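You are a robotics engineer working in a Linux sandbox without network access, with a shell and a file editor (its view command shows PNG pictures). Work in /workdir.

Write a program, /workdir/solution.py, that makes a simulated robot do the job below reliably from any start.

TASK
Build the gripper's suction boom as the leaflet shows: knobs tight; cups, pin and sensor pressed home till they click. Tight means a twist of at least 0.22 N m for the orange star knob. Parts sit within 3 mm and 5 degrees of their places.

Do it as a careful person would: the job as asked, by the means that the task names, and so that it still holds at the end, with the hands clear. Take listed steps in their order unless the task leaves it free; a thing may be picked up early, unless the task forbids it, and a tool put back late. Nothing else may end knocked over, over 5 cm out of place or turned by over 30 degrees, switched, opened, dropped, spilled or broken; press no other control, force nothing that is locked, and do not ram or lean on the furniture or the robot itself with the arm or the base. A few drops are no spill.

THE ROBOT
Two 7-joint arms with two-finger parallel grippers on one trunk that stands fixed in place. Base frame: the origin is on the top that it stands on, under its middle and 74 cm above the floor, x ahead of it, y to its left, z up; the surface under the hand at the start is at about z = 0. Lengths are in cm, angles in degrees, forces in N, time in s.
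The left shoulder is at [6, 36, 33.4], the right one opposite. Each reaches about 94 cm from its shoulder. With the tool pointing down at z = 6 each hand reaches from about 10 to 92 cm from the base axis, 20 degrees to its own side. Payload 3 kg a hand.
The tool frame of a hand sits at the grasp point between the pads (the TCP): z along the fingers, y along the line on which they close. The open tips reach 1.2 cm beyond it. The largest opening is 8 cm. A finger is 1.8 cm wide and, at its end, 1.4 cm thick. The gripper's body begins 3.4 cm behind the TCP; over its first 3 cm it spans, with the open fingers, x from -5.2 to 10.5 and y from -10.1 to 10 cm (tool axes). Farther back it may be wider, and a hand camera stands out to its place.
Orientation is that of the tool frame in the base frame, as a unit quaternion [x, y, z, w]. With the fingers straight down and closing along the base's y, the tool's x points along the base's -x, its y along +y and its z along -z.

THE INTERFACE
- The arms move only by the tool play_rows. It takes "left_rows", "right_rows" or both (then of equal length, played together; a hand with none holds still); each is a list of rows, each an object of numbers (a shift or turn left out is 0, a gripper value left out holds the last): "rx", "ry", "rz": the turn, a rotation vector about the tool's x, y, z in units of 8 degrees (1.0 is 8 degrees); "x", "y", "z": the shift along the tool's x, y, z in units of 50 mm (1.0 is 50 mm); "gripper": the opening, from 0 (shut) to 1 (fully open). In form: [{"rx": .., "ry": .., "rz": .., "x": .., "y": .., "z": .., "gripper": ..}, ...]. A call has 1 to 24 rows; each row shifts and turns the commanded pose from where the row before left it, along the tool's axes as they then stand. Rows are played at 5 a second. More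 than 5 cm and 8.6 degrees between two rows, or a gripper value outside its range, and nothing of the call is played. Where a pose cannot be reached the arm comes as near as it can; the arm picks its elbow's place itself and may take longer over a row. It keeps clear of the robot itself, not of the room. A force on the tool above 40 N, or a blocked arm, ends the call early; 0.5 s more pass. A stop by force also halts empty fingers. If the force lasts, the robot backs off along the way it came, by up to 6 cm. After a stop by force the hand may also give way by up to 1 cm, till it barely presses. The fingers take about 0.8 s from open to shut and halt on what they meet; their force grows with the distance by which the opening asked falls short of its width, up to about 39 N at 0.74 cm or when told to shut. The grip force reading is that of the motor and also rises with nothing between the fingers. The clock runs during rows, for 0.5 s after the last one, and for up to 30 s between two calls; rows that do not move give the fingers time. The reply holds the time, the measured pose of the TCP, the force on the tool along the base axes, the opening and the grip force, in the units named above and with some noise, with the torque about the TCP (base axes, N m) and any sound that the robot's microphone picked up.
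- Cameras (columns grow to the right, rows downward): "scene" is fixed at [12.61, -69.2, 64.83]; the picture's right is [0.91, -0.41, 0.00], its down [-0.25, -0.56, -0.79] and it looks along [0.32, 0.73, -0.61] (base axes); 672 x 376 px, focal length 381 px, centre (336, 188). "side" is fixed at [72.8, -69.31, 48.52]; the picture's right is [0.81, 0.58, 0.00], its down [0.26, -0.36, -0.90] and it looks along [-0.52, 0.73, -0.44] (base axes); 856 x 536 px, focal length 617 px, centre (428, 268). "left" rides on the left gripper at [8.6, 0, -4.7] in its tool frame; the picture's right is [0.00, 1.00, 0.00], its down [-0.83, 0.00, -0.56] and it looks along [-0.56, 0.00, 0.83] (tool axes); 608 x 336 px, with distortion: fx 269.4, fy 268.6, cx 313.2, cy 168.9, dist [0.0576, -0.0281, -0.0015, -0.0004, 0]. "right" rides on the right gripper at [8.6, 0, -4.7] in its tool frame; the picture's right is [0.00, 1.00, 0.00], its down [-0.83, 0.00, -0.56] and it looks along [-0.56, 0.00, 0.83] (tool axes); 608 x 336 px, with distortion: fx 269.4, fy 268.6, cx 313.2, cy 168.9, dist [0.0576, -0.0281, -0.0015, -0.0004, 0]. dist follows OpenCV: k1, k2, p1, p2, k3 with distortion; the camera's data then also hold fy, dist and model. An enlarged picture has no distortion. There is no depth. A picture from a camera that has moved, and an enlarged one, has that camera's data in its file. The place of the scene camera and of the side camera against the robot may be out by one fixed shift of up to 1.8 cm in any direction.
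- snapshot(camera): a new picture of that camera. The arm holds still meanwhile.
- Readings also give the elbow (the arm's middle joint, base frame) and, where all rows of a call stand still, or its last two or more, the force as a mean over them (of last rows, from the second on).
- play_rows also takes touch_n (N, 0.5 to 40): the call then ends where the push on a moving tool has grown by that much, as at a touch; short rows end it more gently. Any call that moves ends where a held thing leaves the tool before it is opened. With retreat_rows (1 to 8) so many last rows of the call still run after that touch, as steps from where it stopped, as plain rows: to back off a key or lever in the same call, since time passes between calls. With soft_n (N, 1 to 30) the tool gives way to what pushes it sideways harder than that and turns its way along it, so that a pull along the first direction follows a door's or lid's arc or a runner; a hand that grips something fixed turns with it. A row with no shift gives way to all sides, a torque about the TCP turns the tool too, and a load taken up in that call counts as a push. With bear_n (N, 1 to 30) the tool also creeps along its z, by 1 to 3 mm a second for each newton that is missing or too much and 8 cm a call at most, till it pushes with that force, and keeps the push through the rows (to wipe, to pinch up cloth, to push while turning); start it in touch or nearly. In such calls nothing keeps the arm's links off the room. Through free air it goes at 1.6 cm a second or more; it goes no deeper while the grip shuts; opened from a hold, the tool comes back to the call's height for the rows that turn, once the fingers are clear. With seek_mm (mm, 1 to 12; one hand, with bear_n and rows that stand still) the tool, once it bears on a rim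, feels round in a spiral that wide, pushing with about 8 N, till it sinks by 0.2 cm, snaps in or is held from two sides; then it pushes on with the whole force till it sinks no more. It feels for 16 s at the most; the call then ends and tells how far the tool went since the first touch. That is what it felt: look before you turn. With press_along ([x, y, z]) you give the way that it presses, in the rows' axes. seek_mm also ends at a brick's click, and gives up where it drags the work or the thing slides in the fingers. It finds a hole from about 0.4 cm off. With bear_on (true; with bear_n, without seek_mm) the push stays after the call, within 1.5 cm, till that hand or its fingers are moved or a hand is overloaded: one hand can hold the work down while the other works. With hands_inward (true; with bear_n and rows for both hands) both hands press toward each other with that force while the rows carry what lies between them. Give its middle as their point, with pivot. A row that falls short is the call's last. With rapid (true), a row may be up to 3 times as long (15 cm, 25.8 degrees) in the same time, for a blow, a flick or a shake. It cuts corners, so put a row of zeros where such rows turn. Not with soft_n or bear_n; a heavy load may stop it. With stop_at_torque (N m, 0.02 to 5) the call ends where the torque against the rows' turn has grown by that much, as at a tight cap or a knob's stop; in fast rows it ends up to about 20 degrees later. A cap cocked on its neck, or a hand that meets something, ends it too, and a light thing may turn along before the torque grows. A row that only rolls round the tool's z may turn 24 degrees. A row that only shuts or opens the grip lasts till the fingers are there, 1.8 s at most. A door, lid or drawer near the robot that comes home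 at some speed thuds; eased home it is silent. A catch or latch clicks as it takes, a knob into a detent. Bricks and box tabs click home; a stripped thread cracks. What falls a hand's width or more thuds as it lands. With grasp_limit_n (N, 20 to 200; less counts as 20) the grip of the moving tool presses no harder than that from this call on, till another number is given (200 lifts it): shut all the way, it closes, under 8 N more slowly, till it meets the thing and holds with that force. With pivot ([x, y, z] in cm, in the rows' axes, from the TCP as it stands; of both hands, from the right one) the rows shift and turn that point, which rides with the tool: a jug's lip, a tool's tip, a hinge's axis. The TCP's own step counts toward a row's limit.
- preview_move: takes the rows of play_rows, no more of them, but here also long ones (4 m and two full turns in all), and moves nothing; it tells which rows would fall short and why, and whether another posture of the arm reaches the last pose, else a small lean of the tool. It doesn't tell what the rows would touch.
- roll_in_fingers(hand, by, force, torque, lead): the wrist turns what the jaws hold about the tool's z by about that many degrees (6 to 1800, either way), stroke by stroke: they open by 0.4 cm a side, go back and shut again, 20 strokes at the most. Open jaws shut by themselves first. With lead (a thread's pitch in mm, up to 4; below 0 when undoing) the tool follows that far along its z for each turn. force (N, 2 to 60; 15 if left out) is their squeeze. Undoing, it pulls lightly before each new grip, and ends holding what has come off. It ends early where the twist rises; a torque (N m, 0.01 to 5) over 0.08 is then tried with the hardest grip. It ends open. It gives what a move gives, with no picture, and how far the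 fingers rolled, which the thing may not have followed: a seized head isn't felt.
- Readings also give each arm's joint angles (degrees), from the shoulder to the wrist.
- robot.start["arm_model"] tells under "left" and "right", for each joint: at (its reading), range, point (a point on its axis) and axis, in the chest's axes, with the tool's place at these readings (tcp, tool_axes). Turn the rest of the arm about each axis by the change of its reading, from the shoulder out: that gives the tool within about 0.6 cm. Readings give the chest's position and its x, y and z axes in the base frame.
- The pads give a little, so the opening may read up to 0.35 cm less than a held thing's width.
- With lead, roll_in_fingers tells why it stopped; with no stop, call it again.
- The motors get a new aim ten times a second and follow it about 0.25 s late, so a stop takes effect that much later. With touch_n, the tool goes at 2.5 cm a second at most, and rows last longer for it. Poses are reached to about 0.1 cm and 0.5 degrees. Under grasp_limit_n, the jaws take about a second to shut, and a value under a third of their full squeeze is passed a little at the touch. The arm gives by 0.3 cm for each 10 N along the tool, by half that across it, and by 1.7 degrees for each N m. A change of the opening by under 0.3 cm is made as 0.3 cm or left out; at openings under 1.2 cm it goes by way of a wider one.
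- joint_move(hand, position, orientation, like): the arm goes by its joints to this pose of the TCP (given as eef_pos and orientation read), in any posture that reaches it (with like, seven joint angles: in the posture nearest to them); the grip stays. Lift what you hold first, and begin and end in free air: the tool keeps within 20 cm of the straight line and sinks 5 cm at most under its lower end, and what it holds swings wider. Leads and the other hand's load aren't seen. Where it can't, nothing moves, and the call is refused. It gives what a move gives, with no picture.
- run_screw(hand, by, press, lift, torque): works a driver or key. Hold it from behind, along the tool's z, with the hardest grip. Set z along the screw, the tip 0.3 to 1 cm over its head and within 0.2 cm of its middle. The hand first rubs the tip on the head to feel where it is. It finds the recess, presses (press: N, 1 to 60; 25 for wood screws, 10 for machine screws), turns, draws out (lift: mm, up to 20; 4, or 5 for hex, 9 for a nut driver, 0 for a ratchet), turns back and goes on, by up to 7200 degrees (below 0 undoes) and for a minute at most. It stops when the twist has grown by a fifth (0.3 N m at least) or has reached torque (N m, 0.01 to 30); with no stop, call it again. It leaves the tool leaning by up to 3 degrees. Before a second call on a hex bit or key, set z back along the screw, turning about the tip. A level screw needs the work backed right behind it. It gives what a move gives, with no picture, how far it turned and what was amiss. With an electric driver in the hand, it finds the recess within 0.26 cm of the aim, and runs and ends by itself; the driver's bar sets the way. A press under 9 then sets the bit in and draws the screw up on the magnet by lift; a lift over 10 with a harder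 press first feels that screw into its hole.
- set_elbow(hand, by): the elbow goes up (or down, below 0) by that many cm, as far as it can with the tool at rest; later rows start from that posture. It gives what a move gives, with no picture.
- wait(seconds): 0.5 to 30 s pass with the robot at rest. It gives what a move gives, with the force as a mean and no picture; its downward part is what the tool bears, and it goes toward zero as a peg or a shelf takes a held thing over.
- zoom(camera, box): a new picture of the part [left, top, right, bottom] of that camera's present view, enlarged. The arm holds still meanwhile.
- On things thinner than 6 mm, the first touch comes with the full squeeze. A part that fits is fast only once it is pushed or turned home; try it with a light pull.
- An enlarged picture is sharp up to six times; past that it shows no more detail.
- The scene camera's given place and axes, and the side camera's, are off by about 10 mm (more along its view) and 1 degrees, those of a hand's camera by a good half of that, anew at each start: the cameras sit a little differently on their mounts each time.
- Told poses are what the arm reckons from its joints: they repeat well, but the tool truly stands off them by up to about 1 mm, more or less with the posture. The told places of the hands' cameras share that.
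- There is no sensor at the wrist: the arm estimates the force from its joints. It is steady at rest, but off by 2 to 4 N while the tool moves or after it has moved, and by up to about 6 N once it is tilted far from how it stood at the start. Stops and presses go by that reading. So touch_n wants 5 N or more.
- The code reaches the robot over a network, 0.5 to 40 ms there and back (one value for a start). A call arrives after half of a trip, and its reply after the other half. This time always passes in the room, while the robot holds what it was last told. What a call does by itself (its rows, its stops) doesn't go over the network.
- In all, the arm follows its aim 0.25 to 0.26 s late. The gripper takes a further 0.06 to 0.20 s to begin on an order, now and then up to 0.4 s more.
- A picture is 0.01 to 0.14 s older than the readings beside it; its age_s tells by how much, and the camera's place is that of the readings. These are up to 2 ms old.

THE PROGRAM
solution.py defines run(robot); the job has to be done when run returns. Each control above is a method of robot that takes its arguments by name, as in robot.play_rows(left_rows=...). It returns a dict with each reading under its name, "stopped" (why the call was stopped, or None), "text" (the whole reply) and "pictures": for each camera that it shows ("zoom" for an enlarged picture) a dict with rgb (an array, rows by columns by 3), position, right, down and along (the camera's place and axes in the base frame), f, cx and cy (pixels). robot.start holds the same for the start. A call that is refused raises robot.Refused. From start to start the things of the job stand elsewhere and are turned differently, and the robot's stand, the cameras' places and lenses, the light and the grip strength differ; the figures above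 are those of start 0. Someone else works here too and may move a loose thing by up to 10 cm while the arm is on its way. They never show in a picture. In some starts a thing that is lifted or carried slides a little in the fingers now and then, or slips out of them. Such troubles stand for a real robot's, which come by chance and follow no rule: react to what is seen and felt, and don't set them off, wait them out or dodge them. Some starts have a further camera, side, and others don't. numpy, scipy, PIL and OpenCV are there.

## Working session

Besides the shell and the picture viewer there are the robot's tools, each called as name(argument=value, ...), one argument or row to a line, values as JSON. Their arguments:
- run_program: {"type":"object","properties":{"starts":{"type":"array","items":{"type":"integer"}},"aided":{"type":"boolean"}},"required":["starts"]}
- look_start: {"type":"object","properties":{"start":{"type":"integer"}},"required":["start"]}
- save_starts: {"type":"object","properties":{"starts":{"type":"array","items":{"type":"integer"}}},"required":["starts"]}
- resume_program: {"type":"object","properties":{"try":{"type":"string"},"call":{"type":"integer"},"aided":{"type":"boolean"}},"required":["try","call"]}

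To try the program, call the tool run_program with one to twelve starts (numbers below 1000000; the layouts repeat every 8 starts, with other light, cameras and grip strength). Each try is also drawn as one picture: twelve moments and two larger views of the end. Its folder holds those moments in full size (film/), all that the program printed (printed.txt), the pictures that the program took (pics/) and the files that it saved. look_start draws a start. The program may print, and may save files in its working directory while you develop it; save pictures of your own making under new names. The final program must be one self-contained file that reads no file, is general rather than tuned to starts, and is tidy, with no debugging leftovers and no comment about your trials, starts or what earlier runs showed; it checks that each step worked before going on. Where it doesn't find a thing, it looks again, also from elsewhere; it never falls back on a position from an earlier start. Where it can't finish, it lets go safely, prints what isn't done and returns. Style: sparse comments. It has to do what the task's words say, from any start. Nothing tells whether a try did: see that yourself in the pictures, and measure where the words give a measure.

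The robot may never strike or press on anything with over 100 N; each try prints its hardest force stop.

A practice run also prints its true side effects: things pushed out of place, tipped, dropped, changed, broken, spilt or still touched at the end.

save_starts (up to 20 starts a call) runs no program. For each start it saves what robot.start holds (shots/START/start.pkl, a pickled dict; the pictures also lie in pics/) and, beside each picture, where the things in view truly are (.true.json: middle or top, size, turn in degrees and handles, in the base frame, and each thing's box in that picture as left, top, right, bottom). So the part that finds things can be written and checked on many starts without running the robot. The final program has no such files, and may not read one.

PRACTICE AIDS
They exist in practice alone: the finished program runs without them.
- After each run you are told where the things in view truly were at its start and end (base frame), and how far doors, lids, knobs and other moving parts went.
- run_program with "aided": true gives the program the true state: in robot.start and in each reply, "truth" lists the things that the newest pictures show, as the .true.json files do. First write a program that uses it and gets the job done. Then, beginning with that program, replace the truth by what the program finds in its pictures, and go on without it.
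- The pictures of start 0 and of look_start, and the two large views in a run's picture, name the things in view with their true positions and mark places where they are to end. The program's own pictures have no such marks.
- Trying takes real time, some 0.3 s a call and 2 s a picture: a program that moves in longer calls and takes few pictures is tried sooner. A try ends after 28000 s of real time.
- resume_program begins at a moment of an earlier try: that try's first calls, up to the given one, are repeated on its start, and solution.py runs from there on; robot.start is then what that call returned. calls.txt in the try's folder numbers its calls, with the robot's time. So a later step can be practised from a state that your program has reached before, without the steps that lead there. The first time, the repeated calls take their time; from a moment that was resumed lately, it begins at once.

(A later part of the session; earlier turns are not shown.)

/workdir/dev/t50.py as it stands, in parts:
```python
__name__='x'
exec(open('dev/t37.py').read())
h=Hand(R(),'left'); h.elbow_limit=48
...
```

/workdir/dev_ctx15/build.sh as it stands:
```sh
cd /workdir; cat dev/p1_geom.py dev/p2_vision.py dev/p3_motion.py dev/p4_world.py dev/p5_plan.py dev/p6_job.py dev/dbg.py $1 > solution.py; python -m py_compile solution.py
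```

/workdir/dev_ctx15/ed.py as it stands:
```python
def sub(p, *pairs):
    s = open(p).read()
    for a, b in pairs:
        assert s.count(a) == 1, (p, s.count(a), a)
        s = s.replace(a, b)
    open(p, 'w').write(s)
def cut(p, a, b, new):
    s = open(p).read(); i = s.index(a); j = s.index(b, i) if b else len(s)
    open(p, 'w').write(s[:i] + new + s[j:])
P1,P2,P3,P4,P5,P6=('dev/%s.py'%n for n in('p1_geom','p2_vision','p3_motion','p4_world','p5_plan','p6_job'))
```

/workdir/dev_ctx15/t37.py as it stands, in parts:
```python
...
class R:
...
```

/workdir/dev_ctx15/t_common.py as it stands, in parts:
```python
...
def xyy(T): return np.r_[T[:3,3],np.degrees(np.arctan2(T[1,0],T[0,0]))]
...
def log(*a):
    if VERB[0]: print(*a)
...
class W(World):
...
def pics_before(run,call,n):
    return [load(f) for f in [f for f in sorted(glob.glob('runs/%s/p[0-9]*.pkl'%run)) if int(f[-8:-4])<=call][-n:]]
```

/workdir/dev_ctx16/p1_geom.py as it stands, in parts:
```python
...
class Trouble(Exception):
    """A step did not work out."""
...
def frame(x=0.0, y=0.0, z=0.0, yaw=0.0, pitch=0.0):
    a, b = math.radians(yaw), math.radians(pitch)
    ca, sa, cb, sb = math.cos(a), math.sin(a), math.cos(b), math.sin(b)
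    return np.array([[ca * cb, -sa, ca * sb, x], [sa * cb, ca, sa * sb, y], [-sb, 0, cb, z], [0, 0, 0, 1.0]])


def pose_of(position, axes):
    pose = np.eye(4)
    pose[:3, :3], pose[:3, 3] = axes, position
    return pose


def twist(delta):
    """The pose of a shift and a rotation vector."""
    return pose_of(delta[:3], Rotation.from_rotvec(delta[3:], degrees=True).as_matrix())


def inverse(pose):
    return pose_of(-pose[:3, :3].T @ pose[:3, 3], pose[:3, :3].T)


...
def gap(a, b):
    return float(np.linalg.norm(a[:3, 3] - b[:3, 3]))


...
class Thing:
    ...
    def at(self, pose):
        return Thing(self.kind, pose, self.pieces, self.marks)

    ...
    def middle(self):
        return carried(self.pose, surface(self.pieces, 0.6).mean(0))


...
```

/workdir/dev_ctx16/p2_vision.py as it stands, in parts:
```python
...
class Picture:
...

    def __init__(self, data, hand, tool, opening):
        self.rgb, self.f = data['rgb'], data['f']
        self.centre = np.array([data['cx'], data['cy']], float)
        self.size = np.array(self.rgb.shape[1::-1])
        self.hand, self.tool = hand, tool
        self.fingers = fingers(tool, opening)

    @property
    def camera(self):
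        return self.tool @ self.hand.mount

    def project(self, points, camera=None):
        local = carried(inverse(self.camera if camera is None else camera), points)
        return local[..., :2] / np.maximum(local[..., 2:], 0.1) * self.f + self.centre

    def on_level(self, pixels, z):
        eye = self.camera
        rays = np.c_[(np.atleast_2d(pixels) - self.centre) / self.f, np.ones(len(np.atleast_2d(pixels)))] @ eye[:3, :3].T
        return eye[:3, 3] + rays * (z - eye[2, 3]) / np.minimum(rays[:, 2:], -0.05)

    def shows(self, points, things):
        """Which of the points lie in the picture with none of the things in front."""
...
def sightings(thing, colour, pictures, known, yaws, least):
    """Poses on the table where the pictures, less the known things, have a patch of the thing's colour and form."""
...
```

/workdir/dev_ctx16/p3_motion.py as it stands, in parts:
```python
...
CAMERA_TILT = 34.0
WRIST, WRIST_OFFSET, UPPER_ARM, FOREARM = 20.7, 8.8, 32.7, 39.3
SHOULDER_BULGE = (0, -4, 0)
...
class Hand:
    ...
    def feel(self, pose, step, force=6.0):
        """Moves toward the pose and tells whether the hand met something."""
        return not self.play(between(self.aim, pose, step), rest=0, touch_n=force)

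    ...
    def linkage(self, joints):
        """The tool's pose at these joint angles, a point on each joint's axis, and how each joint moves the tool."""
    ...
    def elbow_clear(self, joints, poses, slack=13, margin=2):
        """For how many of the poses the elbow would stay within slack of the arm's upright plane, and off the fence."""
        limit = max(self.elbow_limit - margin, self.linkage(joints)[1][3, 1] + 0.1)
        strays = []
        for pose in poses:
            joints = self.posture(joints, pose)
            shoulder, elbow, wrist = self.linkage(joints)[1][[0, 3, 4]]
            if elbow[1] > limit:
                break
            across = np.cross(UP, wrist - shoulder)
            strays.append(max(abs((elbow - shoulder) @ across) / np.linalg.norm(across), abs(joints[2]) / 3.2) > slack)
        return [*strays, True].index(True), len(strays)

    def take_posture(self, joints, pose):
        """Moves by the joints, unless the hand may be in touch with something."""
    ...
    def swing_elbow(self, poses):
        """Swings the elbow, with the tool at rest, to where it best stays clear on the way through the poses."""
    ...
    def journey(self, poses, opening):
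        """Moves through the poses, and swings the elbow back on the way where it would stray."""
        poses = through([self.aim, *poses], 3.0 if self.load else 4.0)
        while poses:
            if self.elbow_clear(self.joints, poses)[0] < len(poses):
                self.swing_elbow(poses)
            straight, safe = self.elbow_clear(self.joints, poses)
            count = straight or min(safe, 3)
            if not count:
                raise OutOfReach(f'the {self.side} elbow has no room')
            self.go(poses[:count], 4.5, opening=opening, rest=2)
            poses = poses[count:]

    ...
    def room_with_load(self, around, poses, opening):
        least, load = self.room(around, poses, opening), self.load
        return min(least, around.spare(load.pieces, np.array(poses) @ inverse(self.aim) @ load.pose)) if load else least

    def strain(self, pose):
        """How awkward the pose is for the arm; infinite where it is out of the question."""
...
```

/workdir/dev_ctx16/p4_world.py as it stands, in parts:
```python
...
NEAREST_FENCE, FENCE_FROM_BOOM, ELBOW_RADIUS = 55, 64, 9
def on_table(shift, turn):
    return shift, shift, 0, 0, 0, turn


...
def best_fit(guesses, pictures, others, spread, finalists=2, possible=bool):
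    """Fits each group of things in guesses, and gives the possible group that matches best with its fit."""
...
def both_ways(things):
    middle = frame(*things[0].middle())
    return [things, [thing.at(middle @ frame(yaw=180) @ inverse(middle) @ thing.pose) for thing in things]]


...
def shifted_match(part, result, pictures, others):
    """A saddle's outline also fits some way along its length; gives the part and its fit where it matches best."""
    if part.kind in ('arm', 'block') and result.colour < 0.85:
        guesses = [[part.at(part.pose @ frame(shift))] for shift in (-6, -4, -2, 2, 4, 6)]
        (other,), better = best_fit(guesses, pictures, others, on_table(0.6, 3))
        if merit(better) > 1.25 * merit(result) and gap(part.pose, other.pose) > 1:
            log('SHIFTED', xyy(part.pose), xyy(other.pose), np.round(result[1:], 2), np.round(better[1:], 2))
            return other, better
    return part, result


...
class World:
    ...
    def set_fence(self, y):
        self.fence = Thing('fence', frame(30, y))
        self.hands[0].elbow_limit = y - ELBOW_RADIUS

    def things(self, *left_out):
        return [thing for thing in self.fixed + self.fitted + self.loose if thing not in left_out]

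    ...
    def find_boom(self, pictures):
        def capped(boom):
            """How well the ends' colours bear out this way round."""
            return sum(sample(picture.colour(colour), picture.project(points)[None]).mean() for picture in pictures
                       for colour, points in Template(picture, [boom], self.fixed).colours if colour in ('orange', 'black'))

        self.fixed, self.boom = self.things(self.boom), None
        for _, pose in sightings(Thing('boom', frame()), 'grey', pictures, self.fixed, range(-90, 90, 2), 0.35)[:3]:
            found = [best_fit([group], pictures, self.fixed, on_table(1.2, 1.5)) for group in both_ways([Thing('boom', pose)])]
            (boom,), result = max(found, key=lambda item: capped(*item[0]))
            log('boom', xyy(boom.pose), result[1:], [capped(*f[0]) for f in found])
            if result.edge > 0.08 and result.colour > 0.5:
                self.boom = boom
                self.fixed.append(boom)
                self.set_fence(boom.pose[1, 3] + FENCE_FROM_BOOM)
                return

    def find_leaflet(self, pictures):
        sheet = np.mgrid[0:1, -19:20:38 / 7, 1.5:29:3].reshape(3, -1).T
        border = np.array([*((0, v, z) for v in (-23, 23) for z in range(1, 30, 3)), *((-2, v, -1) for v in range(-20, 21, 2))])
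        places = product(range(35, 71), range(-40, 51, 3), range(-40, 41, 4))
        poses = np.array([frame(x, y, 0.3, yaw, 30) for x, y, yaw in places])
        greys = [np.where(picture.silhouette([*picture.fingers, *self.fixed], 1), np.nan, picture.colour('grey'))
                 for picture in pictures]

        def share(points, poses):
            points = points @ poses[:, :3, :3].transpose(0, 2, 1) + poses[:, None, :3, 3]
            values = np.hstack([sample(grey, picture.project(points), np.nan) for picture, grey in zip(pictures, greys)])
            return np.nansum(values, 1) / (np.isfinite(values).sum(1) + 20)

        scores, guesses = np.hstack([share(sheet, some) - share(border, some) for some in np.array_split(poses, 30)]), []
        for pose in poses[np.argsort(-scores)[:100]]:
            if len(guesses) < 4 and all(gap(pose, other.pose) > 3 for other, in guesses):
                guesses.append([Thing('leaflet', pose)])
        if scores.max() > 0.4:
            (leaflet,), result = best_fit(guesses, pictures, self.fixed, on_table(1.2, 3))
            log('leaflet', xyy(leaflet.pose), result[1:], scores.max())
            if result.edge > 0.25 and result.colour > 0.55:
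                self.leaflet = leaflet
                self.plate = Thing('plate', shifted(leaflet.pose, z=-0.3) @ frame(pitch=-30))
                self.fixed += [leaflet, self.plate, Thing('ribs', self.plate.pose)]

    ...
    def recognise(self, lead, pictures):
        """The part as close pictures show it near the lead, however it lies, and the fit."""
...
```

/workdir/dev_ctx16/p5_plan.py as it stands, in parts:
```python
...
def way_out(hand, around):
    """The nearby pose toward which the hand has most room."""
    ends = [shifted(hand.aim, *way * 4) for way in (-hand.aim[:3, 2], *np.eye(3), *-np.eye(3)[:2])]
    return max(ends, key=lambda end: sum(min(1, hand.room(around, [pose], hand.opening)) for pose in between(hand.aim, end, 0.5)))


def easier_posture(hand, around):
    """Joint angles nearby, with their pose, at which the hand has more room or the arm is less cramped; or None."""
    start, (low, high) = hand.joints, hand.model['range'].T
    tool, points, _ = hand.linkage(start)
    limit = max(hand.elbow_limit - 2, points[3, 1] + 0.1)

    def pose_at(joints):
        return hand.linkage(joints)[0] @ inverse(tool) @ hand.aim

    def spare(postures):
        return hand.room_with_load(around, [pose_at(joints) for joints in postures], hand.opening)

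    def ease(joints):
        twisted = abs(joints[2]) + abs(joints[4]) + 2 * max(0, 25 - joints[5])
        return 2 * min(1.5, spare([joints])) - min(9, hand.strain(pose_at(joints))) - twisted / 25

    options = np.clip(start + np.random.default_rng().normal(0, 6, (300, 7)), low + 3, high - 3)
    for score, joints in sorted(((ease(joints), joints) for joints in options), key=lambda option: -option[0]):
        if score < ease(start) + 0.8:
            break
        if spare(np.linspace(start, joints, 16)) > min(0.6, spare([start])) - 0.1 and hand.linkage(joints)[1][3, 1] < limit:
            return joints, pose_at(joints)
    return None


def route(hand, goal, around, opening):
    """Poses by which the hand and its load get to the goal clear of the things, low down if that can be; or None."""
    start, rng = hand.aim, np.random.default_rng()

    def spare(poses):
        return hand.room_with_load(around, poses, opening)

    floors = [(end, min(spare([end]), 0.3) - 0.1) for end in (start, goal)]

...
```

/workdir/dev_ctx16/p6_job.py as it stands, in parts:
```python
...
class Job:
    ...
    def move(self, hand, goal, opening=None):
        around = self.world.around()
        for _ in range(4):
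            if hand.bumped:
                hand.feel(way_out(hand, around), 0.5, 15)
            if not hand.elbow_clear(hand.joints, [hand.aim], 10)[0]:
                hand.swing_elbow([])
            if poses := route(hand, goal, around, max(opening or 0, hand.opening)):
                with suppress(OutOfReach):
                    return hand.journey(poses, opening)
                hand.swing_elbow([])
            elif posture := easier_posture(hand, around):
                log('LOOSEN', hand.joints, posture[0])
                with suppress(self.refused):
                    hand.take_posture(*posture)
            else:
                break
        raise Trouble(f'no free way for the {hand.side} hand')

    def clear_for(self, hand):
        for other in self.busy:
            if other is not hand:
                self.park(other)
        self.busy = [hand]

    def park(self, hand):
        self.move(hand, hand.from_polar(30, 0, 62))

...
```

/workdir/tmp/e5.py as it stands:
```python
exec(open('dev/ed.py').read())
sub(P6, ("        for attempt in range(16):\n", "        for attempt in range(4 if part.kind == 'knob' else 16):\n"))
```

```bash
cd /workdir && ls runs | tail -16; grep -n "SWING\|LOOSEN\|ELBOW\|TROUBLE\|NO ROUTE" runs/057_start117/log.txt | cut -c1-200 | head -30; cat dev/show.sh
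```

```text
055_start102
055_start103
056_start106
056_start107
056_start108
056_start109
056_start110
056_start111
056_start112
056_start113
056_start114
056_start115
056_start116
056_start117
057_start107
057_start117
33:44 52 SWING 4 [ 23.  -8.  34. 148. -14.  52. -43.] [ 57.  -7.   1. 148. -20.  53. -38.]
84:88 127 TROUBLE the knob has been moved
194:196 283 SWING 4 [ 38. -42. -20. 110. -14. 110.  19.] [  1. -38.  -1. 111.  -0. 107.   1.]
205:225 297 SWING 4 [43. 39. 30. 95.  9. 70. 50.] [69. 35. -2. 94. 29. 75. 38.]
231:249 337 SWING 5 [ 86.  49. -28.  95.  15.  21.  27.] [ 63.  45.  -3.  94. -26.  22.  54.]
280:351 423 SWING 5 [  67.   43.   -7.  105.  -63.  -27. -136.] [  47.   43.   19.  113.  -36.  -19. -175.]
295:364 449 SWING 5 [  48.   67.   37.   58.  -24.   58. -156.] [  68.   61.    0.   59.   16.   57. -171.]
308:376 470 SWING 8 [  36.   46.   33.  114.  -15.  -16. -202.] [  56.   44.    2.  102.  -69.  -24. -137.]
309:377 470 SWING 0 [  56.   44.    2.  102.  -70.  -24. -136.] [  56.   44.    2.  102.  -70.  -24. -136.]
313:380 483 TROUBLE the left hand was stopped: stopped in row 2 (left hand): the arm was blocked (forearm on something outside); the commanded pose is now the measured one
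314:380 483 ELBOW GUARD
315:380 483 SWING 0 [-81.  30. 120. 139. -30.  35. -89.] [-81.  30. 120. 139. -30.  35. -89.]
316:381 483 SWING 0 [-81.  30. 120. 139. -30.  35. -89.] [-81.  30. 120. 139. -30.  35. -89.]
317:381 483 SWING 0 [-81.  30. 120. 139. -30.  35. -89.] [-81.  30. 120. 139. -30.  35. -89.]
318:381 483 ELBOW GUARD
319:381 483 SWING 0 [-81.  30. 120. 139. -30.  35. -89.] [-81.  30. 120. 139. -30.  35. -89.]
320:382 483 SWING 0 [-81.  30. 120. 139. -30.  35. -89.] [-81.  30. 120. 139. -30.  35. -89.]
321:382 483 SWING 0 [-81.  30. 120. 139. -30.  35. -89.] [-81.  30. 120. 139. -30.  35. -89.]
322:382 483 ELBOW GUARD
323:382 483 SWING 0 [-81.  30. 120. 139. -30.  35. -89.] [-81.  30. 120. 139. -30.  35. -89.]
324:383 483 SWING 0 [-81.  30. 120. 139. -30.  35. -89.] [-81.  30. 120. 139. -30.  35. -89.]
325:383 483 SWING 0 [-81.  30. 120. 139. -30.  35. -89.] [-81.  30. 120. 139. -30.  35. -89.]
326:383 483 ELBOW GUARD
327:383 483 SWING 0 [-81.  30. 120. 139. -30.  35. -89.] [-81.  30. 120. 139. -30.  35. -89.]
328:384 483 SWING 0 [-81.  30. 120. 139. -30.  35. -89.] [-81.  30. 120. 139. -30.  35. -89.]
329:384 483 SWING 0 [-81.  30. 120. 139. -30.  35. -89.] [-81.  30. 120. 139. -30.  35. -89.]
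330:384 483 TROUBLE no free way for the left hand
331:384 483 ELBOW GUARD
332:384 483 SWING 0 [-81.  30. 120. 139. -30.  35. -89.] [-81.  30. 120. 139. -30.  35. -89.]
333:385 483 SWING 0 [-81.  30. 120. 139. -30.  35. -89.] [-81.  30. 120. 139. -30.  35. -89.]
# usage: show.sh RUN FROM TO
awk -v a=$2 -v b=$3 '$1>=a && $1<=b' /workdir/runs/$1/log.txt | grep -v " PIC \|preview" | sed "s/; the commanded.*//; s/{'hardest press[^}]*}//; s/the held thing left the tool/LEFT/; s/ (left hand)\| (right hand)//" | cut -c1-${4:-200}
```

```bash
cd /workdir && sed -n 296,314p runs/057_start117/log.txt | cut -c1-330; cat dev/dbg.py | head -70
```

```text
366 452    l 14  [29.74, -31.36, 13.87] yaw 90 lean 48 F [0.8, -1.5, 0.3] Tz -0.42 op 0.2 0.2 E [26 16 50] sw 26 q3 33  
367 452 PIC p0367 left f 270
368 452 PIC p0368 left f 837
368 452 EXAMINE block [ 30.71 -38.22   0.    -6.35   0.  ] -> [ 30.73 -38.17   0.    -6.52   0.  ] [ 0.47  0.94 88.16]
369 464    l 0 JM [29.71, -31.35, 13.85] yaw 90 lean 48 F [1.4, -2.5, 1.7] Tz -0.54 op 0.2 0.1 E [25 16 51] sw 25 q3 29  
370 465    l 0 JM [29.72, -31.36, 13.85] yaw 90 lean 48 F [1.3, -2.7, 1.6] Tz -0.53 op 0.2 0.2 E [25 16 50] sw 25 q3 29  
371 466    l 0 JM [29.7, -31.36, 13.85] yaw 90 lean 48 F [0.5, -2.8, 0.8] Tz -0.18 op 0.2 0.0 E [25 16 50] sw 24 q3 26  
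372 467    l 0 JM [29.77, -31.33, 13.87] yaw 90 lean 48 F [0.6, -2.4, 1.0] Tz -0.2 op 0.2 0.1 E [24 15 50] sw 22 q3 21  
373 468    l 0 JM [29.76, -31.34, 13.86] yaw 90 lean 48 F [0.9, -2.4, 0.9] Tz -0.22 op 0.2 0.0 E [24 15 50] sw 22 q3 21  
374 469    l 0 JM [29.76, -31.35, 13.89] yaw 90 lean 48 F [1.9, -3.0, 1.0] Tz -0.47 op 0.2 0.0 E [23 14 50] sw 18 q3 12  
375 470    l 0 JM [29.75, -31.33, 13.87] yaw 90 lean 48 F [1.6, -2.0, 1.2] Tz -0.33 op 0.2 0.1 E [22 13 50] sw 16 q3 8  
376 470    l 0 JM [29.73, -31.34, 13.85] yaw 90 lean 48 F [1.0, -1.9, 0.0] Tz -0.13 op 0.2 0.1 E [21 12 50] sw 12 q3 2  
376 470 SWING 8 [  36.   46.   33.  114.  -15.  -16. -202.] [  56.   44.    2.  102.  -69.  -24. -137.]
377 470 SWING 0 [  56.   44.    2.  102.  -70.  -24. -136.] [  56.   44.    2.  102.  -70.  -24. -136.]
378 478    l 24  [47.39, 8.37, 39.05] yaw -128 lean 23 F [1.1, -1.1, 0.3] Tz -0.15 op 0.2 0.2 E [12 50 62] sw 30 q3 129  
379 478    l 22  [47.29, 8.53, 39.17] yaw -127 lean 23 F [-1.8, -0.8, -0.6] Tz -0.21 op 0.2 0.1 E [12 50 62] sw 30 q3 129 stopped in row 2 (left hand): the arm was blocked (forearm on something outside) {'the left forearm leant on something, up to 23 N': ''}
380 483    l 23 {'touch_n': 12} [47.12, 3.41, 35.79] yaw -147 lean 26 F [-0.2, -1.8, 0.8] Tz -0.17 op 0.2 0.0 E [15 47 63] sw 29 q3 120  
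380 483 TROUBLE the left hand was stopped: stopped in row 2 (left hand): the arm was blocked (forearm on something outside); the commanded pose is now the measured one
380 483 ELBOW GUARD

# ---- dev only
import pickle, time, traceback
np.set_printoptions(precision=2, suppress=True, linewidth=200)
LOG = open('log.txt', 'w')
class Spy:
    def __init__(s, robot):
        s.r = robot; s.start = robot.start; s.Refused = robot.Refused; s.n = 0; s.clock = 0; s.truth = None; s.said = {}
    def __getattr__(s, name):
        def f(**k):
            try:
                r = getattr(s.r, name)(**k)
            except s.r.Refused as e:
                s.n += 1
                log('REFUSED', name, e); raise
            s.n += 1
            s.clock = r.get('clock', s.clock)
            if 'truth' in r and name in ('zoom', 'snapshot'):
                T = r['truth']; s.truth = T['things'] if isinstance(T, dict) else T
            if name == 'preview_move':
                if 'fall short' in r['text']: log('  preview', ' '.join(r['text'].split())[:170])
            elif 'left_eef_pos' in r:
                h = 'left' if 'left_rows' in k or k.get('hand') == 'left' else 'right'
                extra = {a: v for a, v in r.items() if not a.startswith(('left_', 'right_', 'chest', 'left joints', 'right joints', 'stopped', 'stops so', 'head pan')) and a not in ('text', 'truth', 'pictures', 'clock')}
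                extra = {a: v for a, v in extra.items() if s.said.get(a) != v or a == 'heard'}; s.said.update(extra)
                R = Rotation.from_quat(r[h + '_orientation']).as_matrix()
                log('  ', h[0], len(k.get(h + '_rows', [])), {a: v for a, v in k.items() if 'rows' not in a and name != 'joint_move'} or ('JM' if name == 'joint_move' else ''), r[h + '_eef_pos'], 'yaw %.0f lean %.0f' % (np.degrees(np.arctan2(-R[0, 1], R[1, 1])), np.degrees(np.arccos(min(1, -R[2, 2])))), 'F', r[h + '_wrist_force'], 'Tz', r[h + '_torque'][2], 'op', r[h + '_opening'], r[h + '_grip_force'], 'E', np.round(r[h + '_elbow']).astype(int), 'sw %.0f q3 %.0f' % (swivel(h, r), r[h + '_joint angles'][2]),
                    (r['stopped'] or '').replace('the force on the tool changed by as much as was asked', 'TOUCH').split('; the comm')[0][:200], extra or '')
            return r
        return f
SPY = []
def swivel(h, r):
    S = np.array([6, 36 if h == 'left' else -36, 33.4]); u = np.array(r[h + '_eef_pos']) - 20.7 * Rotation.from_quat(r[h + '_orientation']).as_matrix()[:, 2] - S
    u /= np.linalg.norm(u); side = np.cross((0, 0, 1), u); side /= np.linalg.norm(side); e = r[h + '_elbow'] - S
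    return np.degrees(np.arctan2(e @ side, e @ np.cross(u, side)))
def log(*a):
    print('%d %.0f' % (SPY[0].n, SPY[0].clock) if SPY else '', *a, file=LOG, flush=True)
def dump(x):
    def plain(v):
        if isinstance(v, Thing): return ('T', v.kind, v.pose, [tuple(q) for q in v.pieces])
        return [plain(w) for w in v] if isinstance(v, (list, tuple)) else v
    name = 'd%04d.pkl' % SPY[0].n
    pickle.dump(plain(x), open(name, 'wb')); return name
def xyy(T):
    return np.r_[T[:3, 3], np.degrees(np.arctan2(T[1, 0], T[0, 0])), np.degrees(np.arccos(np.clip(T[2, 2], -1, 1)))]
_picture = Hand.picture
def picture(self, *a, **k):
    p = _picture(self, *a, **k)
    ok, png = cv2.imencode('.png', p.rgb[:, :, ::-1])
    p.name = 'p%04d' % SPY[0].n
    p.truth = SPY[0].truth
    pickle.dump(dict(png=png, f=p.f, cx=p.centre[0], cy=p.centre[1], side=self.side, tool=p.tool, opening=self.opening, mount=self.mount, told=self.told_mount, truth=SPY[0].truth, load=None if self.load is None else (self.load.kind, self.load.pose)), open(p.name + '.pkl', 'wb'))
    log('PIC', p.name, self.side, 'f %.0f' % p.f)
    return p
Hand.picture = picture
KN = {'black cup arm': 'arm', 'yellow stem spring': 'spring', 'red locator block': 'block', 'blue bellows cup': 'cup', 'tall locating pin': 'pin', 'orange-tipped sensor': 'sensor', 'orange star knob': 'knob'}
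MID = {'arm': (2.3, 0, 3.65), 'block': (0, 0, 1.5), 'knob': (0, 0, 1.2), 'spring': (0, 0, 1.65), 'cup': (0, 0, 2.05), 'pin': (0, 0, 5.05), 'sensor': (0, 0, 4.05)}
def check_truth(thing, picture):
    T = [t for t in getattr(picture, 'truth', None) or [] if KN.get(t['name']) == thing.kind]
    if T:
        m = carried(thing.pose, MID[thing.kind])
        t = min(T, key=lambda t: np.linalg.norm(m - t['centre']))
        sy = SYMMETRY.get(thing.kind)
        log('    truth err', m - t['centre'], 'yaw %.1f' % ((xyy(thing.pose)[3] - t['yaw'] - 90 - 30 * (sy == 60) + sy / 2) % sy - sy / 2) if sy else '', 'tilt', t['tilt'], 'vs %.1f' % xyy(thing.pose)[4])
_run = run
def run(robot):
    robot = Spy(robot); SPY.append(robot)
    t0 = time.process_time()
    _run(robot)
    log('END', time.process_time() - t0)
```

```bash
cd /workdir && grep -n "RECOGNISE arm\|SHIFTED\|EXAMINE arm\|^[0-9]* [0-9]* boom" runs/057_start107/log.txt | cut -c1-220 | head -50; cat dev/t_common.py | head -60
```

```text
19:28 28 boom [45.77 74.6   0.   89.51  0.  ] (0.09186039593548564, 0.63793356972033, 493.36) [np.float32(0.17099783), np.float32(0.97787076)]
55:793 73 boom [43.03 74.61  0.   89.54  0.  ] (0.10132444986390851, 0.6337156995389256, 618.8000000000001) [np.float32(0.34946582), np.float32(1.1307173)]
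88:1637 115 boom [29.44 12.88  0.    0.11  0.  ] (0.3184446827893041, 0.7839548597187871, 1173.2) [np.float32(15.834714), np.float32(7.44033)]
169:1715 241 EXAMINE arm [29.36 57.08  0.   26.49  0.  ] -> [29.36 57.12  0.   26.26  0.  ] [ 0.41  0.99 57.98]
202:1745 278 EXAMINE arm [23.14 50.31  0.   -3.49  0.  ] -> [23.15 50.34  0.   -3.71  0.  ] [ 0.42  0.99 57.2 ]
228:1771 313 EXAMINE arm [20.02 53.    0.   60.    0.  ] -> [20.08 52.99  0.   59.99  0.  ] [ 0.42  1.   57.98]
258:1799 361 EXAMINE arm [28.04 40.58  0.   -2.91  0.  ] -> [28.03 40.63  0.   -2.71  0.  ] [ 0.38  0.99 56.94]
286:1827 398 EXAMINE arm [22.   51.01  0.   30.    0.  ] -> [22.09 51.11  0.   29.77  0.  ] [ 0.44  0.99 57.98]
311:1852 424 RECOGNISE arm [44.64 53.97  1.8 ] [ 2.66 90.  ] [  0.23   0.52 135.2 ]
323:1863 449 EXAMINE arm [42.55 56.23  1.8   2.66 90.  ] -> [42.52 56.22  1.8   3.44 90.  ] [ 0.16  0.64 61.36]
324:1863 449 SHIFTED [42.52 56.22  1.8   3.44 90.  ] [37.5  56.01  1.8   2.38 90.  ] [ 0.16  0.64 61.36] [ 0.16  0.92 51.48]
331:1871 461 RECOGNISE arm [44.64 53.96  1.8 ] [ 2.55 90.  ] [  0.22   0.52 134.68]
336:1876 480 EXAMINE arm [42.55 56.23  1.8   2.55 90.  ] -> [42.5  56.2   1.8   3.27 90.  ] [ 0.16  0.64 61.36]
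337:1876 480 SHIFTED [42.5  56.2   1.8   3.27 90.  ] [37.5  56.    1.8   2.37 90.  ] [ 0.16  0.64 61.36] [ 0.15  0.92 51.74]
344:1884 491 RECOGNISE arm [44.64 53.96  1.8 ] [ 2.65 90.  ] [  0.23   0.52 134.68]
349:1889 510 EXAMINE arm [42.54 56.23  1.8   2.65 90.  ] -> [42.52 56.22  1.8   2.72 90.  ] [ 0.16  0.64 61.36]
350:1889 510 SHIFTED [42.52 56.22  1.8   2.72 90.  ] [37.48 56.01  1.8   2.44 90.  ] [ 0.16  0.64 61.36] [ 0.15  0.93 51.74]
357:1897 521 RECOGNISE arm [44.62 53.97  1.8 ] [ 2.61 90.  ] [  0.23   0.52 134.68]
362:1902 540 EXAMINE arm [42.53 56.23  1.8   2.61 90.  ] -> [42.54 56.2   1.8   2.9  90.  ] [ 0.16  0.64 61.36]
363:1902 540 SHIFTED [42.54 56.2   1.8   2.9  90.  ] [37.52 55.99  1.8   2.43 90.  ] [ 0.16  0.64 61.36] [ 0.16  0.93 52.26]
370:1910 551 RECOGNISE arm [44.63 53.97  1.8 ] [ 2.57 90.  ] [  0.23   0.52 134.68]
375:1915 570 EXAMINE arm [42.54 56.24  1.8   2.57 90.  ] -> [42.52 56.23  1.8   2.77 90.  ] [ 0.16  0.64 61.36]
399:1939 607 RECOGNISE arm [44.63 53.95  1.8 ] [ 2.61 90.  ] [  0.23   0.52 134.68]
404:1944 625 EXAMINE arm [42.54 56.22  1.8   2.61 90.  ] -> [42.52 56.19  1.8   2.97 90.  ] [ 0.16  0.64 61.36]
405:1944 625 SHIFTED [42.52 56.19  1.8   2.97 90.  ] [37.49 55.99  1.8   2.4  90.  ] [ 0.16  0.64 61.36] [ 0.16  0.93 51.22]
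412:1952 636 RECOGNISE arm [44.64 53.96  1.8 ] [ 2.66 90.  ] [  0.23   0.52 134.68]
417:1957 656 EXAMINE arm [42.55 56.22  1.8   2.66 90.  ] -> [42.52 56.2   1.8   2.73 90.  ] [ 0.17  0.64 61.36]
418:1957 656 SHIFTED [42.52 56.2   1.8   2.73 90.  ] [37.47 55.99  1.8   2.41 90.  ] [ 0.17  0.64 61.36] [ 0.16  0.93 52.52]
425:1965 667 RECOGNISE arm [44.63 53.97  1.8 ] [ 2.63 90.  ] [  0.22   0.53 134.68]
430:1970 685 EXAMINE arm [42.54 56.23  1.8   2.63 90.  ] -> [42.52 56.18  1.8   3.13 90.  ] [ 0.16  0.64 61.36]
431:1970 685 SHIFTED [42.52 56.18  1.8   3.13 90.  ] [37.5  55.97  1.8   2.47 90.  ] [ 0.16  0.64 61.36] [ 0.16  0.93 51.22]
438:1978 696 RECOGNISE arm [44.64 53.96  1.8 ] [ 2.53 90.  ] [  0.22   0.52 134.68]
443:1983 715 EXAMINE arm [42.55 56.23  1.8   2.53 90.  ] -> [42.55 56.21  1.8   2.8  90.  ] [ 0.16  0.64 61.36]
444:1983 715 SHIFTED [42.55 56.21  1.8   2.8  90.  ] [37.51 55.99  1.8   2.47 90.  ] [ 0.16  0.64 61.36] [ 0.15  0.93 51.74]
451:1991 726 RECOGNISE arm [44.64 53.96  1.8 ] [ 2.59 90.  ] [  0.23   0.52 134.42]
456:1996 744 EXAMINE arm [42.55 56.23  1.8   2.59 90.  ] -> [42.53 56.2   1.8   2.81 90.  ] [ 0.17  0.64 61.1 ]
457:1996 744 SHIFTED [42.53 56.2   1.8   2.81 90.  ] [37.49 55.99  1.8   2.42 90.  ] [ 0.17  0.64 61.1 ] [ 0.16  0.94 51.22]
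464:2004 756 RECOGNISE arm [44.63 53.97  1.8 ] [ 2.59 90.  ] [  0.23   0.52 134.42]
469:2009 774 EXAMINE arm [42.54 56.24  1.8   2.59 90.  ] -> [42.54 56.2   1.8   2.82 90.  ] [ 0.17  0.64 61.36]
470:2009 774 SHIFTED [42.54 56.2   1.8   2.82 90.  ] [37.48 56.    1.8   2.37 90.  ] [ 0.17  0.64 61.36] [ 0.16  0.93 51.22]
477:2017 785 RECOGNISE arm [44.64 53.95  1.8 ] [ 2.63 90.  ] [  0.23   0.52 134.68]
482:2022 803 EXAMINE arm [42.55 56.21  1.8   2.63 90.  ] -> [42.52 56.21  1.8   2.9  90.  ] [ 0.17  0.64 61.36]
500:2041 835 RECOGNISE arm [44.64 53.98  1.8 ] [ 2.62 90.  ] [  0.22   0.52 134.68]
509:2050 850 RECOGNISE arm [40.66 53.8   1.8 ] [-177.52   90.  ] [  0.31   0.75 141.96]
515:2056 862 RECOGNISE arm [44.63 53.97  1.8 ] [ 2.54 90.  ] [  0.23   0.52 134.94]
521:2062 873 RECOGNISE arm [40.67 53.77  1.8 ] [-177.57   90.  ] [  0.35   0.76 144.04]
527:2068 884 RECOGNISE arm [40.67 53.78  1.8 ] [-177.54   90.  ] [  0.34   0.77 144.04]
552:2102 933 RECOGNISE arm [40.66 53.8   1.8 ] [-177.5   90. ] [  0.33   0.75 141.44]
558:2108 945 RECOGNISE arm [40.66 53.82  1.8 ] [-177.52   90.  ] [  0.33   0.74 143.78]
564:2114 958 RECOGNISE arm [44.63 53.98  1.8 ] [ 2.54 90.  ] [  0.22   0.52 135.46]
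import sys,pickle,glob,json,time
exec(open('dev/p1_geom.py').read()); exec(open('dev/p2_vision.py').read())
sys.path.insert(0,'dev')
from mont import mont
np.set_printoptions(precision=3,suppress=True,linewidth=170)
CAM_AX = np.array([[0, 1., 0], [-0.8266, 0, -0.5627], [-0.5627, 0, 0.8266]]).T
U,_,V=np.linalg.svd(CAM_AX); MOUNT=pose_of([8.58,0,-4.72],U@V)
class H:
    def __init__(s,m): s.mount=m
X=np.load('tmp/D0.npy'); H0={'left':H(MOUNT@twist(X[:6])),'right':H(MOUNT@twist(X[6:12]))}
def old(f,hand=None):
    p=pickle.load(open(f,'rb')); h=p['hand']
    C=np.c_[p['right'],p['down'],p['along']]; U,_,V=np.linalg.svd(C); C=U@V
    return Picture(p,hand or H0[h],pose_of(p['last'][h+'_eef_pos'],C@MOUNT[:3,:3].T),p['last'][h+'_opening'])
def draw(pic,things,others=(),z=2,col=(255,0,255),im=None):
    if im is None: im=cv2.resize((255*(pic.rgb[:,:,::-1]/255.)**.75).astype(np.uint8),None,fx=z,fy=z,interpolation=cv2.INTER_CUBIC)
    for th in things:
        t=Template(pic,[th],[o for o in [*things,*others] if o is not th])
        for u in pic.project(t.edges): cv2.circle(im,tuple(int(x) for x in ((u+.5)*z-.5)*16),20,col,-1,cv2.LINE_AA,4)
    return im
def xyy(T): return np.r_[T[:3,3],np.degrees(np.arctan2(T[1,0],T[0,0]))]
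def load(f,hand=None):
    d=pickle.load(open(f,'rb')); d['rgb']=cv2.imdecode(d['png'],1)[:,:,::-1].copy()
    p=Picture(d,hand or H(d['mount']),d['tool'],d['opening']); p.d=d; p.name=f; p.truth=d['truth']; return p
def bgr(p): return p.rgb[:,:,::-1].copy()
exec(open('dev/p3_motion.py').read()); exec(open('dev/p4_world.py').read())
VERB=[1]
def log(*a):
    if VERB[0]: print(*a)
KN={'black cup arm':'arm','yellow stem spring':'spring','red locator block':'block','blue bellows cup':'cup','tall locating pin':'pin','orange-tipped sensor':'sensor','orange star knob':'knob'}
def true_things(pics):
    T={}
    for p in pics:
        for t in p.truth:
            k=KN.get(t['name'])
            if not k: continue
            x,y,_=t['centre']; yaw=t['yaw']+90
            P=frame(x,y,t['foot_top_z'][0],yaw+(30 if k=='knob' else 0))@frame(-2.3 if k=='arm' else 0)
            T[(k,round(x),round(y))]=Thing(k,P)
    return list(T.values())
import re
def nums(s): return [float(x) for x in re.search(r'\[([^\]]*)\]',s).group(1).split()]
class W(World):
    def __init__(s,run,pics,skip=()):
        L=open('runs/%s/log.txt'%run).read().split('\n')
        b=[float(x) for x in re.findall(r'\[([^\]]*)\]',[l for l in L if ' CAL ' in l][-1])[-1].split()]
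        lf=nums([l for l in L if ' leaflet [' in l][-1]); rk=nums([l for l in L if ' rack [' in l][-1])
        s.boom=Thing('boom',frame(*b[:4])); s.leaflet=Thing('leaflet',frame(*lf[:4],30)); s.rack=Thing('rack',frame(*rk[:4]))
        s.fixed=[s.boom,s.leaflet,s.rack,Thing('pole',frame()),Thing('base',frame(6,36)),Thing('base',frame(6,-36))]
        s.plate=Thing('plate',frame(lf[0],lf[1],0,lf[3])); s.fixed+=[s.plate,Thing('ribs',s.plate.pose)]
        s.fixed+=[Thing('strip',frame(*nums(l)[:2])) for l in L if ' cup [' in l and l.split()[2]=='cup' and l.endswith('True')]
        s.fitted=[];s.loose=[];s.blanks=[];s.phantoms=[];s.homes=[Thing(k,s.rack.pose@frame(u,0,.5)) for k in RODS for u in(-3,3)]; T={}
        for p in pics:
            for t in p.truth or []:
                k=KN.get(t['name'])
                if k and k not in skip and t['tilt']<3:
                    x,y,_=t['centre']
                    T[k,round(x),round(y)]=Thing(k,frame(x,y,t['foot_top_z'][0],t['yaw']+90+30*(k=='knob'))@frame(-2.3*(k=='arm')))
        for t in T.values(): (s.fitted if t.pose[2,3]>4 else s.loose).append(t)
def pics_before(run,call,n):
```

```bash
cd /workdir && cat > tmp/e1.py <<'EOF'
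exec(open('dev/ed.py').read())
sub(P4,
('''    """A saddle's outline also fits some way along its length; gives the part and its fit where it matches best."""''',
 '''    """A saddle's outline also fits end for end and some way along it; gives the part and its fit where it matches best."""'''),
('''        guesses = [[part.at(part.pose @ frame(shift))] for shift in (-6, -4, -2, 2, 4, 6)]
''','''        guesses = [[part.at(part.pose @ frame(shift, yaw=yaw))] for shift in range(-6, 7, 2) for yaw in (0, 180)]
'''),
("gap(part.pose, other.pose) > 1:\n            log('SHIFTED'", "math.dist(part.middle(), other.middle()) > 1:\n            log('SHIFTED'"),
)
cut(P4, "        self.fixed, self.boom = self.things(self.boom), None\n", "    def find_leaflet",
'''        self.fixed, self.boom = self.things(self.boom), None
        poses = [pose for _, pose in sightings(Thing('boom', frame()), 'grey', pictures, self.fixed, range(-90, 90, 2), 0.35)
                 if all(math.dist(pose[:3, 3], hand.shoulder) < REACH for hand in self.hands)]
        fits = [best_fit([group], pictures, self.fixed, on_table(1.2, 1.5))
                for pose in poses[:3] for group in both_ways([Thing('boom', pose)])]
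        log('boom', [(xyy(f[0][0].pose), np.round(f[1][1:], 2), capped(*f[0])) for f in fits])
        if booms := [boom for (boom,), result in fits if result.edge > 0.08 and result.colour > 0.5]:
            self.boom = max(booms, key=capped)
            self.fixed.append(self.boom)
            self.set_fence(self.boom.pose[1, 3] + FENCE_FROM_BOOM)

''')
sub(P3,
("WRIST, WRIST_OFFSET, UPPER_ARM, FOREARM = 20.7, 8.8, 32.7, 39.3", "WRIST, WRIST_OFFSET, UPPER_ARM, FOREARM, REACH = 20.7, 8.8, 32.7, 39.3, 94"),
('''        """For how many of the poses the elbow would stay within slack of the arm's upright plane, and off the fence."""''',
 '''        """For how many poses the elbow stays near the arm's upright plane, and how many the arm follows off the fence."""'''),
('''            shoulder, elbow, wrist = self.linkage(joints)[1][[0, 3, 4]]
            if elbow[1] > limit:
''','''            tool, (shoulder, _, _, elbow, wrist, *_), _ = self.linkage(joints)
            if elbow[1] > limit or gap(tool, pose) > 1:
'''),
("            count = straight or min(safe, 3)\n", "            count = min(straight, 22) or min(safe, 3)\n"),
('''    @property
    def aim(self):
''','''    @property
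    def twisted(self):
        return abs(self.joints[2]) > 60 or abs(self.joints[4]) > 100

    @property
    def aim(self):
'''),
)
cut(P5, "def easier_posture", "def route",
'''def easier_postures(hand, around):
    """Joint angles, each with its pose, that lead to where the hand has more room or the arm is less cramped."""
    start, (low, high) = hand.joints, hand.model['range'].T
    tool, points, _ = hand.linkage(start)
    limit = max(hand.elbow_limit - 2, points[3, 1] + 0.1)

    def pose_at(joints):
        return hand.linkage(joints)[0] @ inverse(tool) @ hand.aim

    def spare(postures):
        return hand.room_with_load(around, [pose_at(joints) for joints in postures], hand.opening)

    def ease(joints):
        twisted = abs(joints[2]) + abs(joints[4]) + 2 * max(0, 25 - joints[5])
        return 2 * min(1.5, spare([joints])) - min(9, hand.strain(pose_at(joints))) - twisted / 25

    def way_to(joints, step):
        return np.linspace(start, joints, math.ceil(np.abs(joints - start).max() / step) + 1)[1:]

    q1, q2, q3, q4, q5, q6, q7 = start
    untwisted = (q1 + q3, q2 * math.cos(math.radians(q3)), 0, q4, 0, max(30, abs(q6)), q7 + q5)
    options = np.r_[[start] * 300, np.linspace(start, untwisted, 200)]
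    options = np.clip(options + np.random.default_rng().normal(0, 6, options.shape), low + 3, high - 3)
    for score, joints in sorted(((ease(joints), joints) for joints in options), key=lambda option: -option[0]):
        if score < ease(start) + 0.8:
            break
        way = way_to(joints, 1.5)
        if max(hand.linkage(step)[1][3, 1] for step in way) < limit and spare(way) > min(0.6, spare([start])) - 0.1:
            return [(step, pose_at(step)) for step in way_to(joints, 15)]
    return []


''')
cut(P6, "        for _ in range(4):\n            if hand.bumped:", "    def clear_for",
'''        for _ in range(5):
            if hand.bumped:
                hand.feel(way_out(hand, around), 0.5, 15)
            if not hand.elbow_clear(hand.joints, [hand.aim], 10)[0]:
                hand.swing_elbow([])
            if poses := route(hand, goal, around, max(opening or 0, hand.opening)):
                with suppress(OutOfReach):
                    return hand.journey(poses, opening)
                hand.swing_elbow([])
            if hand.twisted or not poses:
                postures = easier_postures(hand, around)
                log('LOOSEN', hand.joints, postures and postures[-1][0])
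                if not postures and not poses:
                    break
                with suppress(self.refused):
                    for posture in postures:
                        hand.take_posture(*posture)
        raise Trouble(f'no free way for the {hand.side} hand')

''')
EOF
python tmp/e1.py && grep -n "def gap" -A3 dev/p1_geom.py && grep -n "REACH" dev/p*.py | head; sed -n '/^def sightings/,/^def /p' dev/p2_vision.py; sed -n 60,80p dev/t_common.py
```

```text
66:def gap(a, b):
67-    return float(np.linalg.norm(a[:3, 3] - b[:3, 3]))
68-
69-
dev/p3_motion.py:6:WRIST, WRIST_OFFSET, UPPER_ARM, FOREARM, REACH = 20.7, 8.8, 32.7, 39.3, 94
dev/p4_world.py:154:                 if all(math.dist(pose[:3, 3], hand.shoulder) < REACH for hand in self.hands)]
def sightings(thing, colour, pictures, known, yaws, least):
    """Poses on the table where the pictures, less the known things, have a patch of the thing's colour and form."""
    points = carried(thing.pose, paint(thing.pieces, GRID / 2)[colour])
    share = ground_map(pictures, [picture.colour(colour) for picture in pictures], known, [np.percentile(points[:, 2], 75)])
    half = math.ceil(np.abs(points[:, :2]).max() * 1.2 / GRID) + 5
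    scores = []
    for yaw in yaws:
        body = np.zeros((2 * half + 1, 2 * half + 1), np.float32)
        body[tuple(np.round(carried(frame(yaw=yaw), points)[:, :2] / GRID).astype(int).T + half)] = 1
        halo = cv2.dilate(body, np.ones((7, 7))) - cv2.dilate(body, np.ones((3, 3)))
        scores.append(cv2.filter2D(share, -1, body / body.sum() - 0.8 * halo / halo.sum(), borderType=cv2.BORDER_CONSTANT))
    best, turn = np.max(scores, 0), np.argmax(scores, 0)
    return [(float(best[i, j]), frame(XS[i], YS[j], 0, yaws[turn[i, j]]) @ thing.pose) for i, j in peaks_of(best, least)]


def posts(pictures, known, level):
def pics_before(run,call,n):
    return [load(f) for f in [f for f in sorted(glob.glob('runs/%s/p[0-9]*.pkl'%run)) if int(f[-8:-4])<=call][-n:]]
```

```bash
cd /workdir && cat > dev/t51.py <<'EOF'
__name__='x'
exec(open('dev/t37.py').read()); exec(open('dev/p6_job.py').read())
def check_truth(*a): pass
class Fake(R):
    class Refused(Exception): pass
    def setup(s,h,q):
        s.h=h; s.q=np.array(q,float); s.n=0; s.worst=0; s.ey=-99; h.reply=s.reply(); h.commanded=h.pose
    def reply(s):
        t,p,_=s.h.linkage(s.q); k=s.h.side; s.ey=max(s.ey,p[3,1])
        return {**s.start,k+'_eef_pos':t[:3,3],k+'_orientation':Rotation.from_matrix(t[:3,:3]).as_quat(),k+'_joint angles':s.q,k+'_elbow':p[3],k+'_opening':0.2,'stopped':None,'text':''}
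    def play_rows(s,**k):
        s.n+=1; p=s.h.aim
        for r in k[s.h.side+'_rows']:
            p=p@twist(np.array([r[a] for a in('x','y','z','rx','ry','rz')])*(5,5,5,8,8,8))
            s.q=s.h.posture(s.q,p); s.worst=max(s.worst,gap(s.h.linkage(s.q)[0],p)); s.reply()
        return s.reply()
    def joint_move(s,hand,position,like,orientation):
        s.n+=1; s.q=s.h.posture(np.array(like),pose_of(position,Rotation.from_quat(orientation).as_matrix())); return s.reply()
if __name__!='y':
  for q in [(36,46,33,114,-15,-16,-202),(56,44,2,102,-70,-24,-136),(-81,30,120,139,-30,35,-89),(26,17,17,102,-164,-33,28)]:
    r=Fake(); job=Job(r); job.world.set_fence(57); h=job.hands[0]; r.setup(h,q)
    job.world.fixed.append(Thing('boom',frame(30,-7)))
    print('---',q); t=time.time()
    try: job.park(h)
    except Trouble as e: print('TROUBLE',e)
    print(r.q.round(),r.n,'calls, worst',round(r.worst,2),'elbow y',round(r.ey,1),round(time.time()-t,1),'s')
EOF
python dev/t51.py
```

```text
--- (36, 46, 33, 114, -15, -16, -202)
SWING 8 [  36.   46.   33.  114.  -15.  -16. -202.] [  56.   45.    3.  102.  -69.  -24. -136.]
SWING 8 [  56.   45.    3.  102.  -69.  -24. -136.] [  36.   46.   33.  114.  -15.  -16. -202.]
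SWING 1 [  22.   32.   40.  125.   -3.   -9. -186.] [  22.   32.   39.  125.  -12.   -9. -178.]
SWING 0 [  18.   30.   41.  127.  -10.   -7. -175.] [  18.   30.   41.  127.  -10.   -7. -175.]
SWING 6 [   6.   22.   50.  132.   -2.   -2. -167.] [  26.   17.   35.  128.   48.    2. -208.]
[-27. -40.  14. 110.  10. 109. -13.] 28 calls, worst 0.0 elbow y 34.8 3.0 s
--- (56, 44, 2, 102, -70, -24, -136)
SWING 8 [  56.   44.    2.  102.  -70.  -24. -136.] [  36.   45.   33.  115.  -16.  -16. -201.]
SWING 0 [  21.   32.   41.  126.   -5.   -9. -185.] [  21.   32.   41.  126.   -5.   -9. -185.]
SWING 5 [  10.   24.   48.  131.    3.   -3. -176.] [  21.   21.   42.  127.   42.   -1. -209.]
[-33. -41.  17. 110.  12. 109. -16.] 17 calls, worst 0.0 elbow y 33.6 2.1 s
--- (-81, 30, 120, 139, -30, 35, -89)
SWING 0 [-81.  30. 120. 139. -30.  35. -89.] [-81.  30. 120. 139. -30.  35. -89.]
SWING 0 [-81.  30. 120. 139. -30.  35. -89.] [-81.  30. 120. 139. -30.  35. -89.]
SWING 0 [-81.  30. 120. 139. -30.  35. -89.] [-81.  30. 120. 139. -30.  35. -89.]
LOOSEN [-81.  30. 120. 139. -30.  35. -89.] [  34.296   -6.644   -0.975  138.607    0.635   42.963 -116.508]
[ -4. -38.   2. 111.   2. 107.  -2.] 10 calls, worst 0.0 elbow y 47.0 0.3 s
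--- (26, 17, 17, 102, -164, -33, 28)
SWING 0 [  26.   17.   17.  102. -164.  -33.   28.] [  26.   17.   17.  102. -164.  -33.   28.]
SWING 0 [  26.   17.   17.  102. -164.  -33.   28.] [  26.   17.   17.  102. -164.  -33.   28.]
LOOSEN [  26.   17.   17.  102. -164.  -33.   28.] [  44.751   28.441   -0.172  112.469    1.538   33.525 -134.11 ]
[ 12. -38.  -6. 111.  -4. 108.   6.] 14 calls, worst 0.0 elbow y 41.8 0.4 s
```

```bash
cd /workdir && cat > dev/t52.py <<'EOF'
__name__='x'
exec(open('dev/t37.py').read())
run='057_start107'
pics=pics_before(run,28,8)
hs=[Hand(R(),'left'),Hand(R(),'right')]
w=World(hs); t=time.time(); w.find_boom(pics); print(w.boom and xyy(w.boom.pose),time.time()-t)
w=W(run,[]) if False else w
L=open('runs/%s/log.txt'%run).read().split('\n')
pics=pics_before(run,1852,2); print([p.name for p in pics])
w.leaflet=w.boom
lead=Thing('arm',frame(42.55,56.23,1.8,2.66)@twist([0,0,0,90,0,0])); print(lead.middle())
w.leaflet=Thing('leaflet',frame(70,0))
f,r=w.recognise(lead,pics); print(f.middle(),xyy(f.pose),r[1:])
EOF
python dev/t52.py
```

```text
boom [(array([29.366, 12.877,  0.   ,  0.132]), array([   0.25,    0.67, 1066.24]), np.float32(4.8114185)), (array([  29.377,   12.711,    0.   , -179.96 ]), array([   0.25,    0.68, 1060.08]), np.float32(2.3866127)), (array([67.18 , 16.577,  0.   ,  0.932]), array([  0.06,   0.58, 774.48]), np.float32(1.7481724)), (array([ 67.318,  14.743,   0.   , 179.531]), array([  0.05,   0.59, 726.32]), np.float32(1.2240503)), (array([67.082, 24.241,  0.   ,  0.73 ]), array([  0.04,   0.6 , 738.64]), np.float32(2.672025)), (array([ 66.282,  20.373,   0.   , 179.745]), array([  0.05,   0.57, 724.08]), np.float32(0.5712046))]
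[29.366 12.877  0.     0.132] 7.381418704986572
['runs/057_start107/p1849.pkl', 'runs/057_start107/p1852.pkl']
[44.643 53.968  1.8  ]
SHIFTED [42.549 56.229  1.8    2.649] [  42.544   56.234    1.8   -177.485] [  0.23   0.52 135.2 ] [  0.36   0.75 120.38]
RECOGNISE arm [40.664 53.793  1.8  ] [-177.485] [  0.36   0.75 120.38]
[40.664 53.793  1.8  ] [  42.544   56.234    1.8   -177.485] (0.3603840492842779, 0.75014363689505, 120.38)
```

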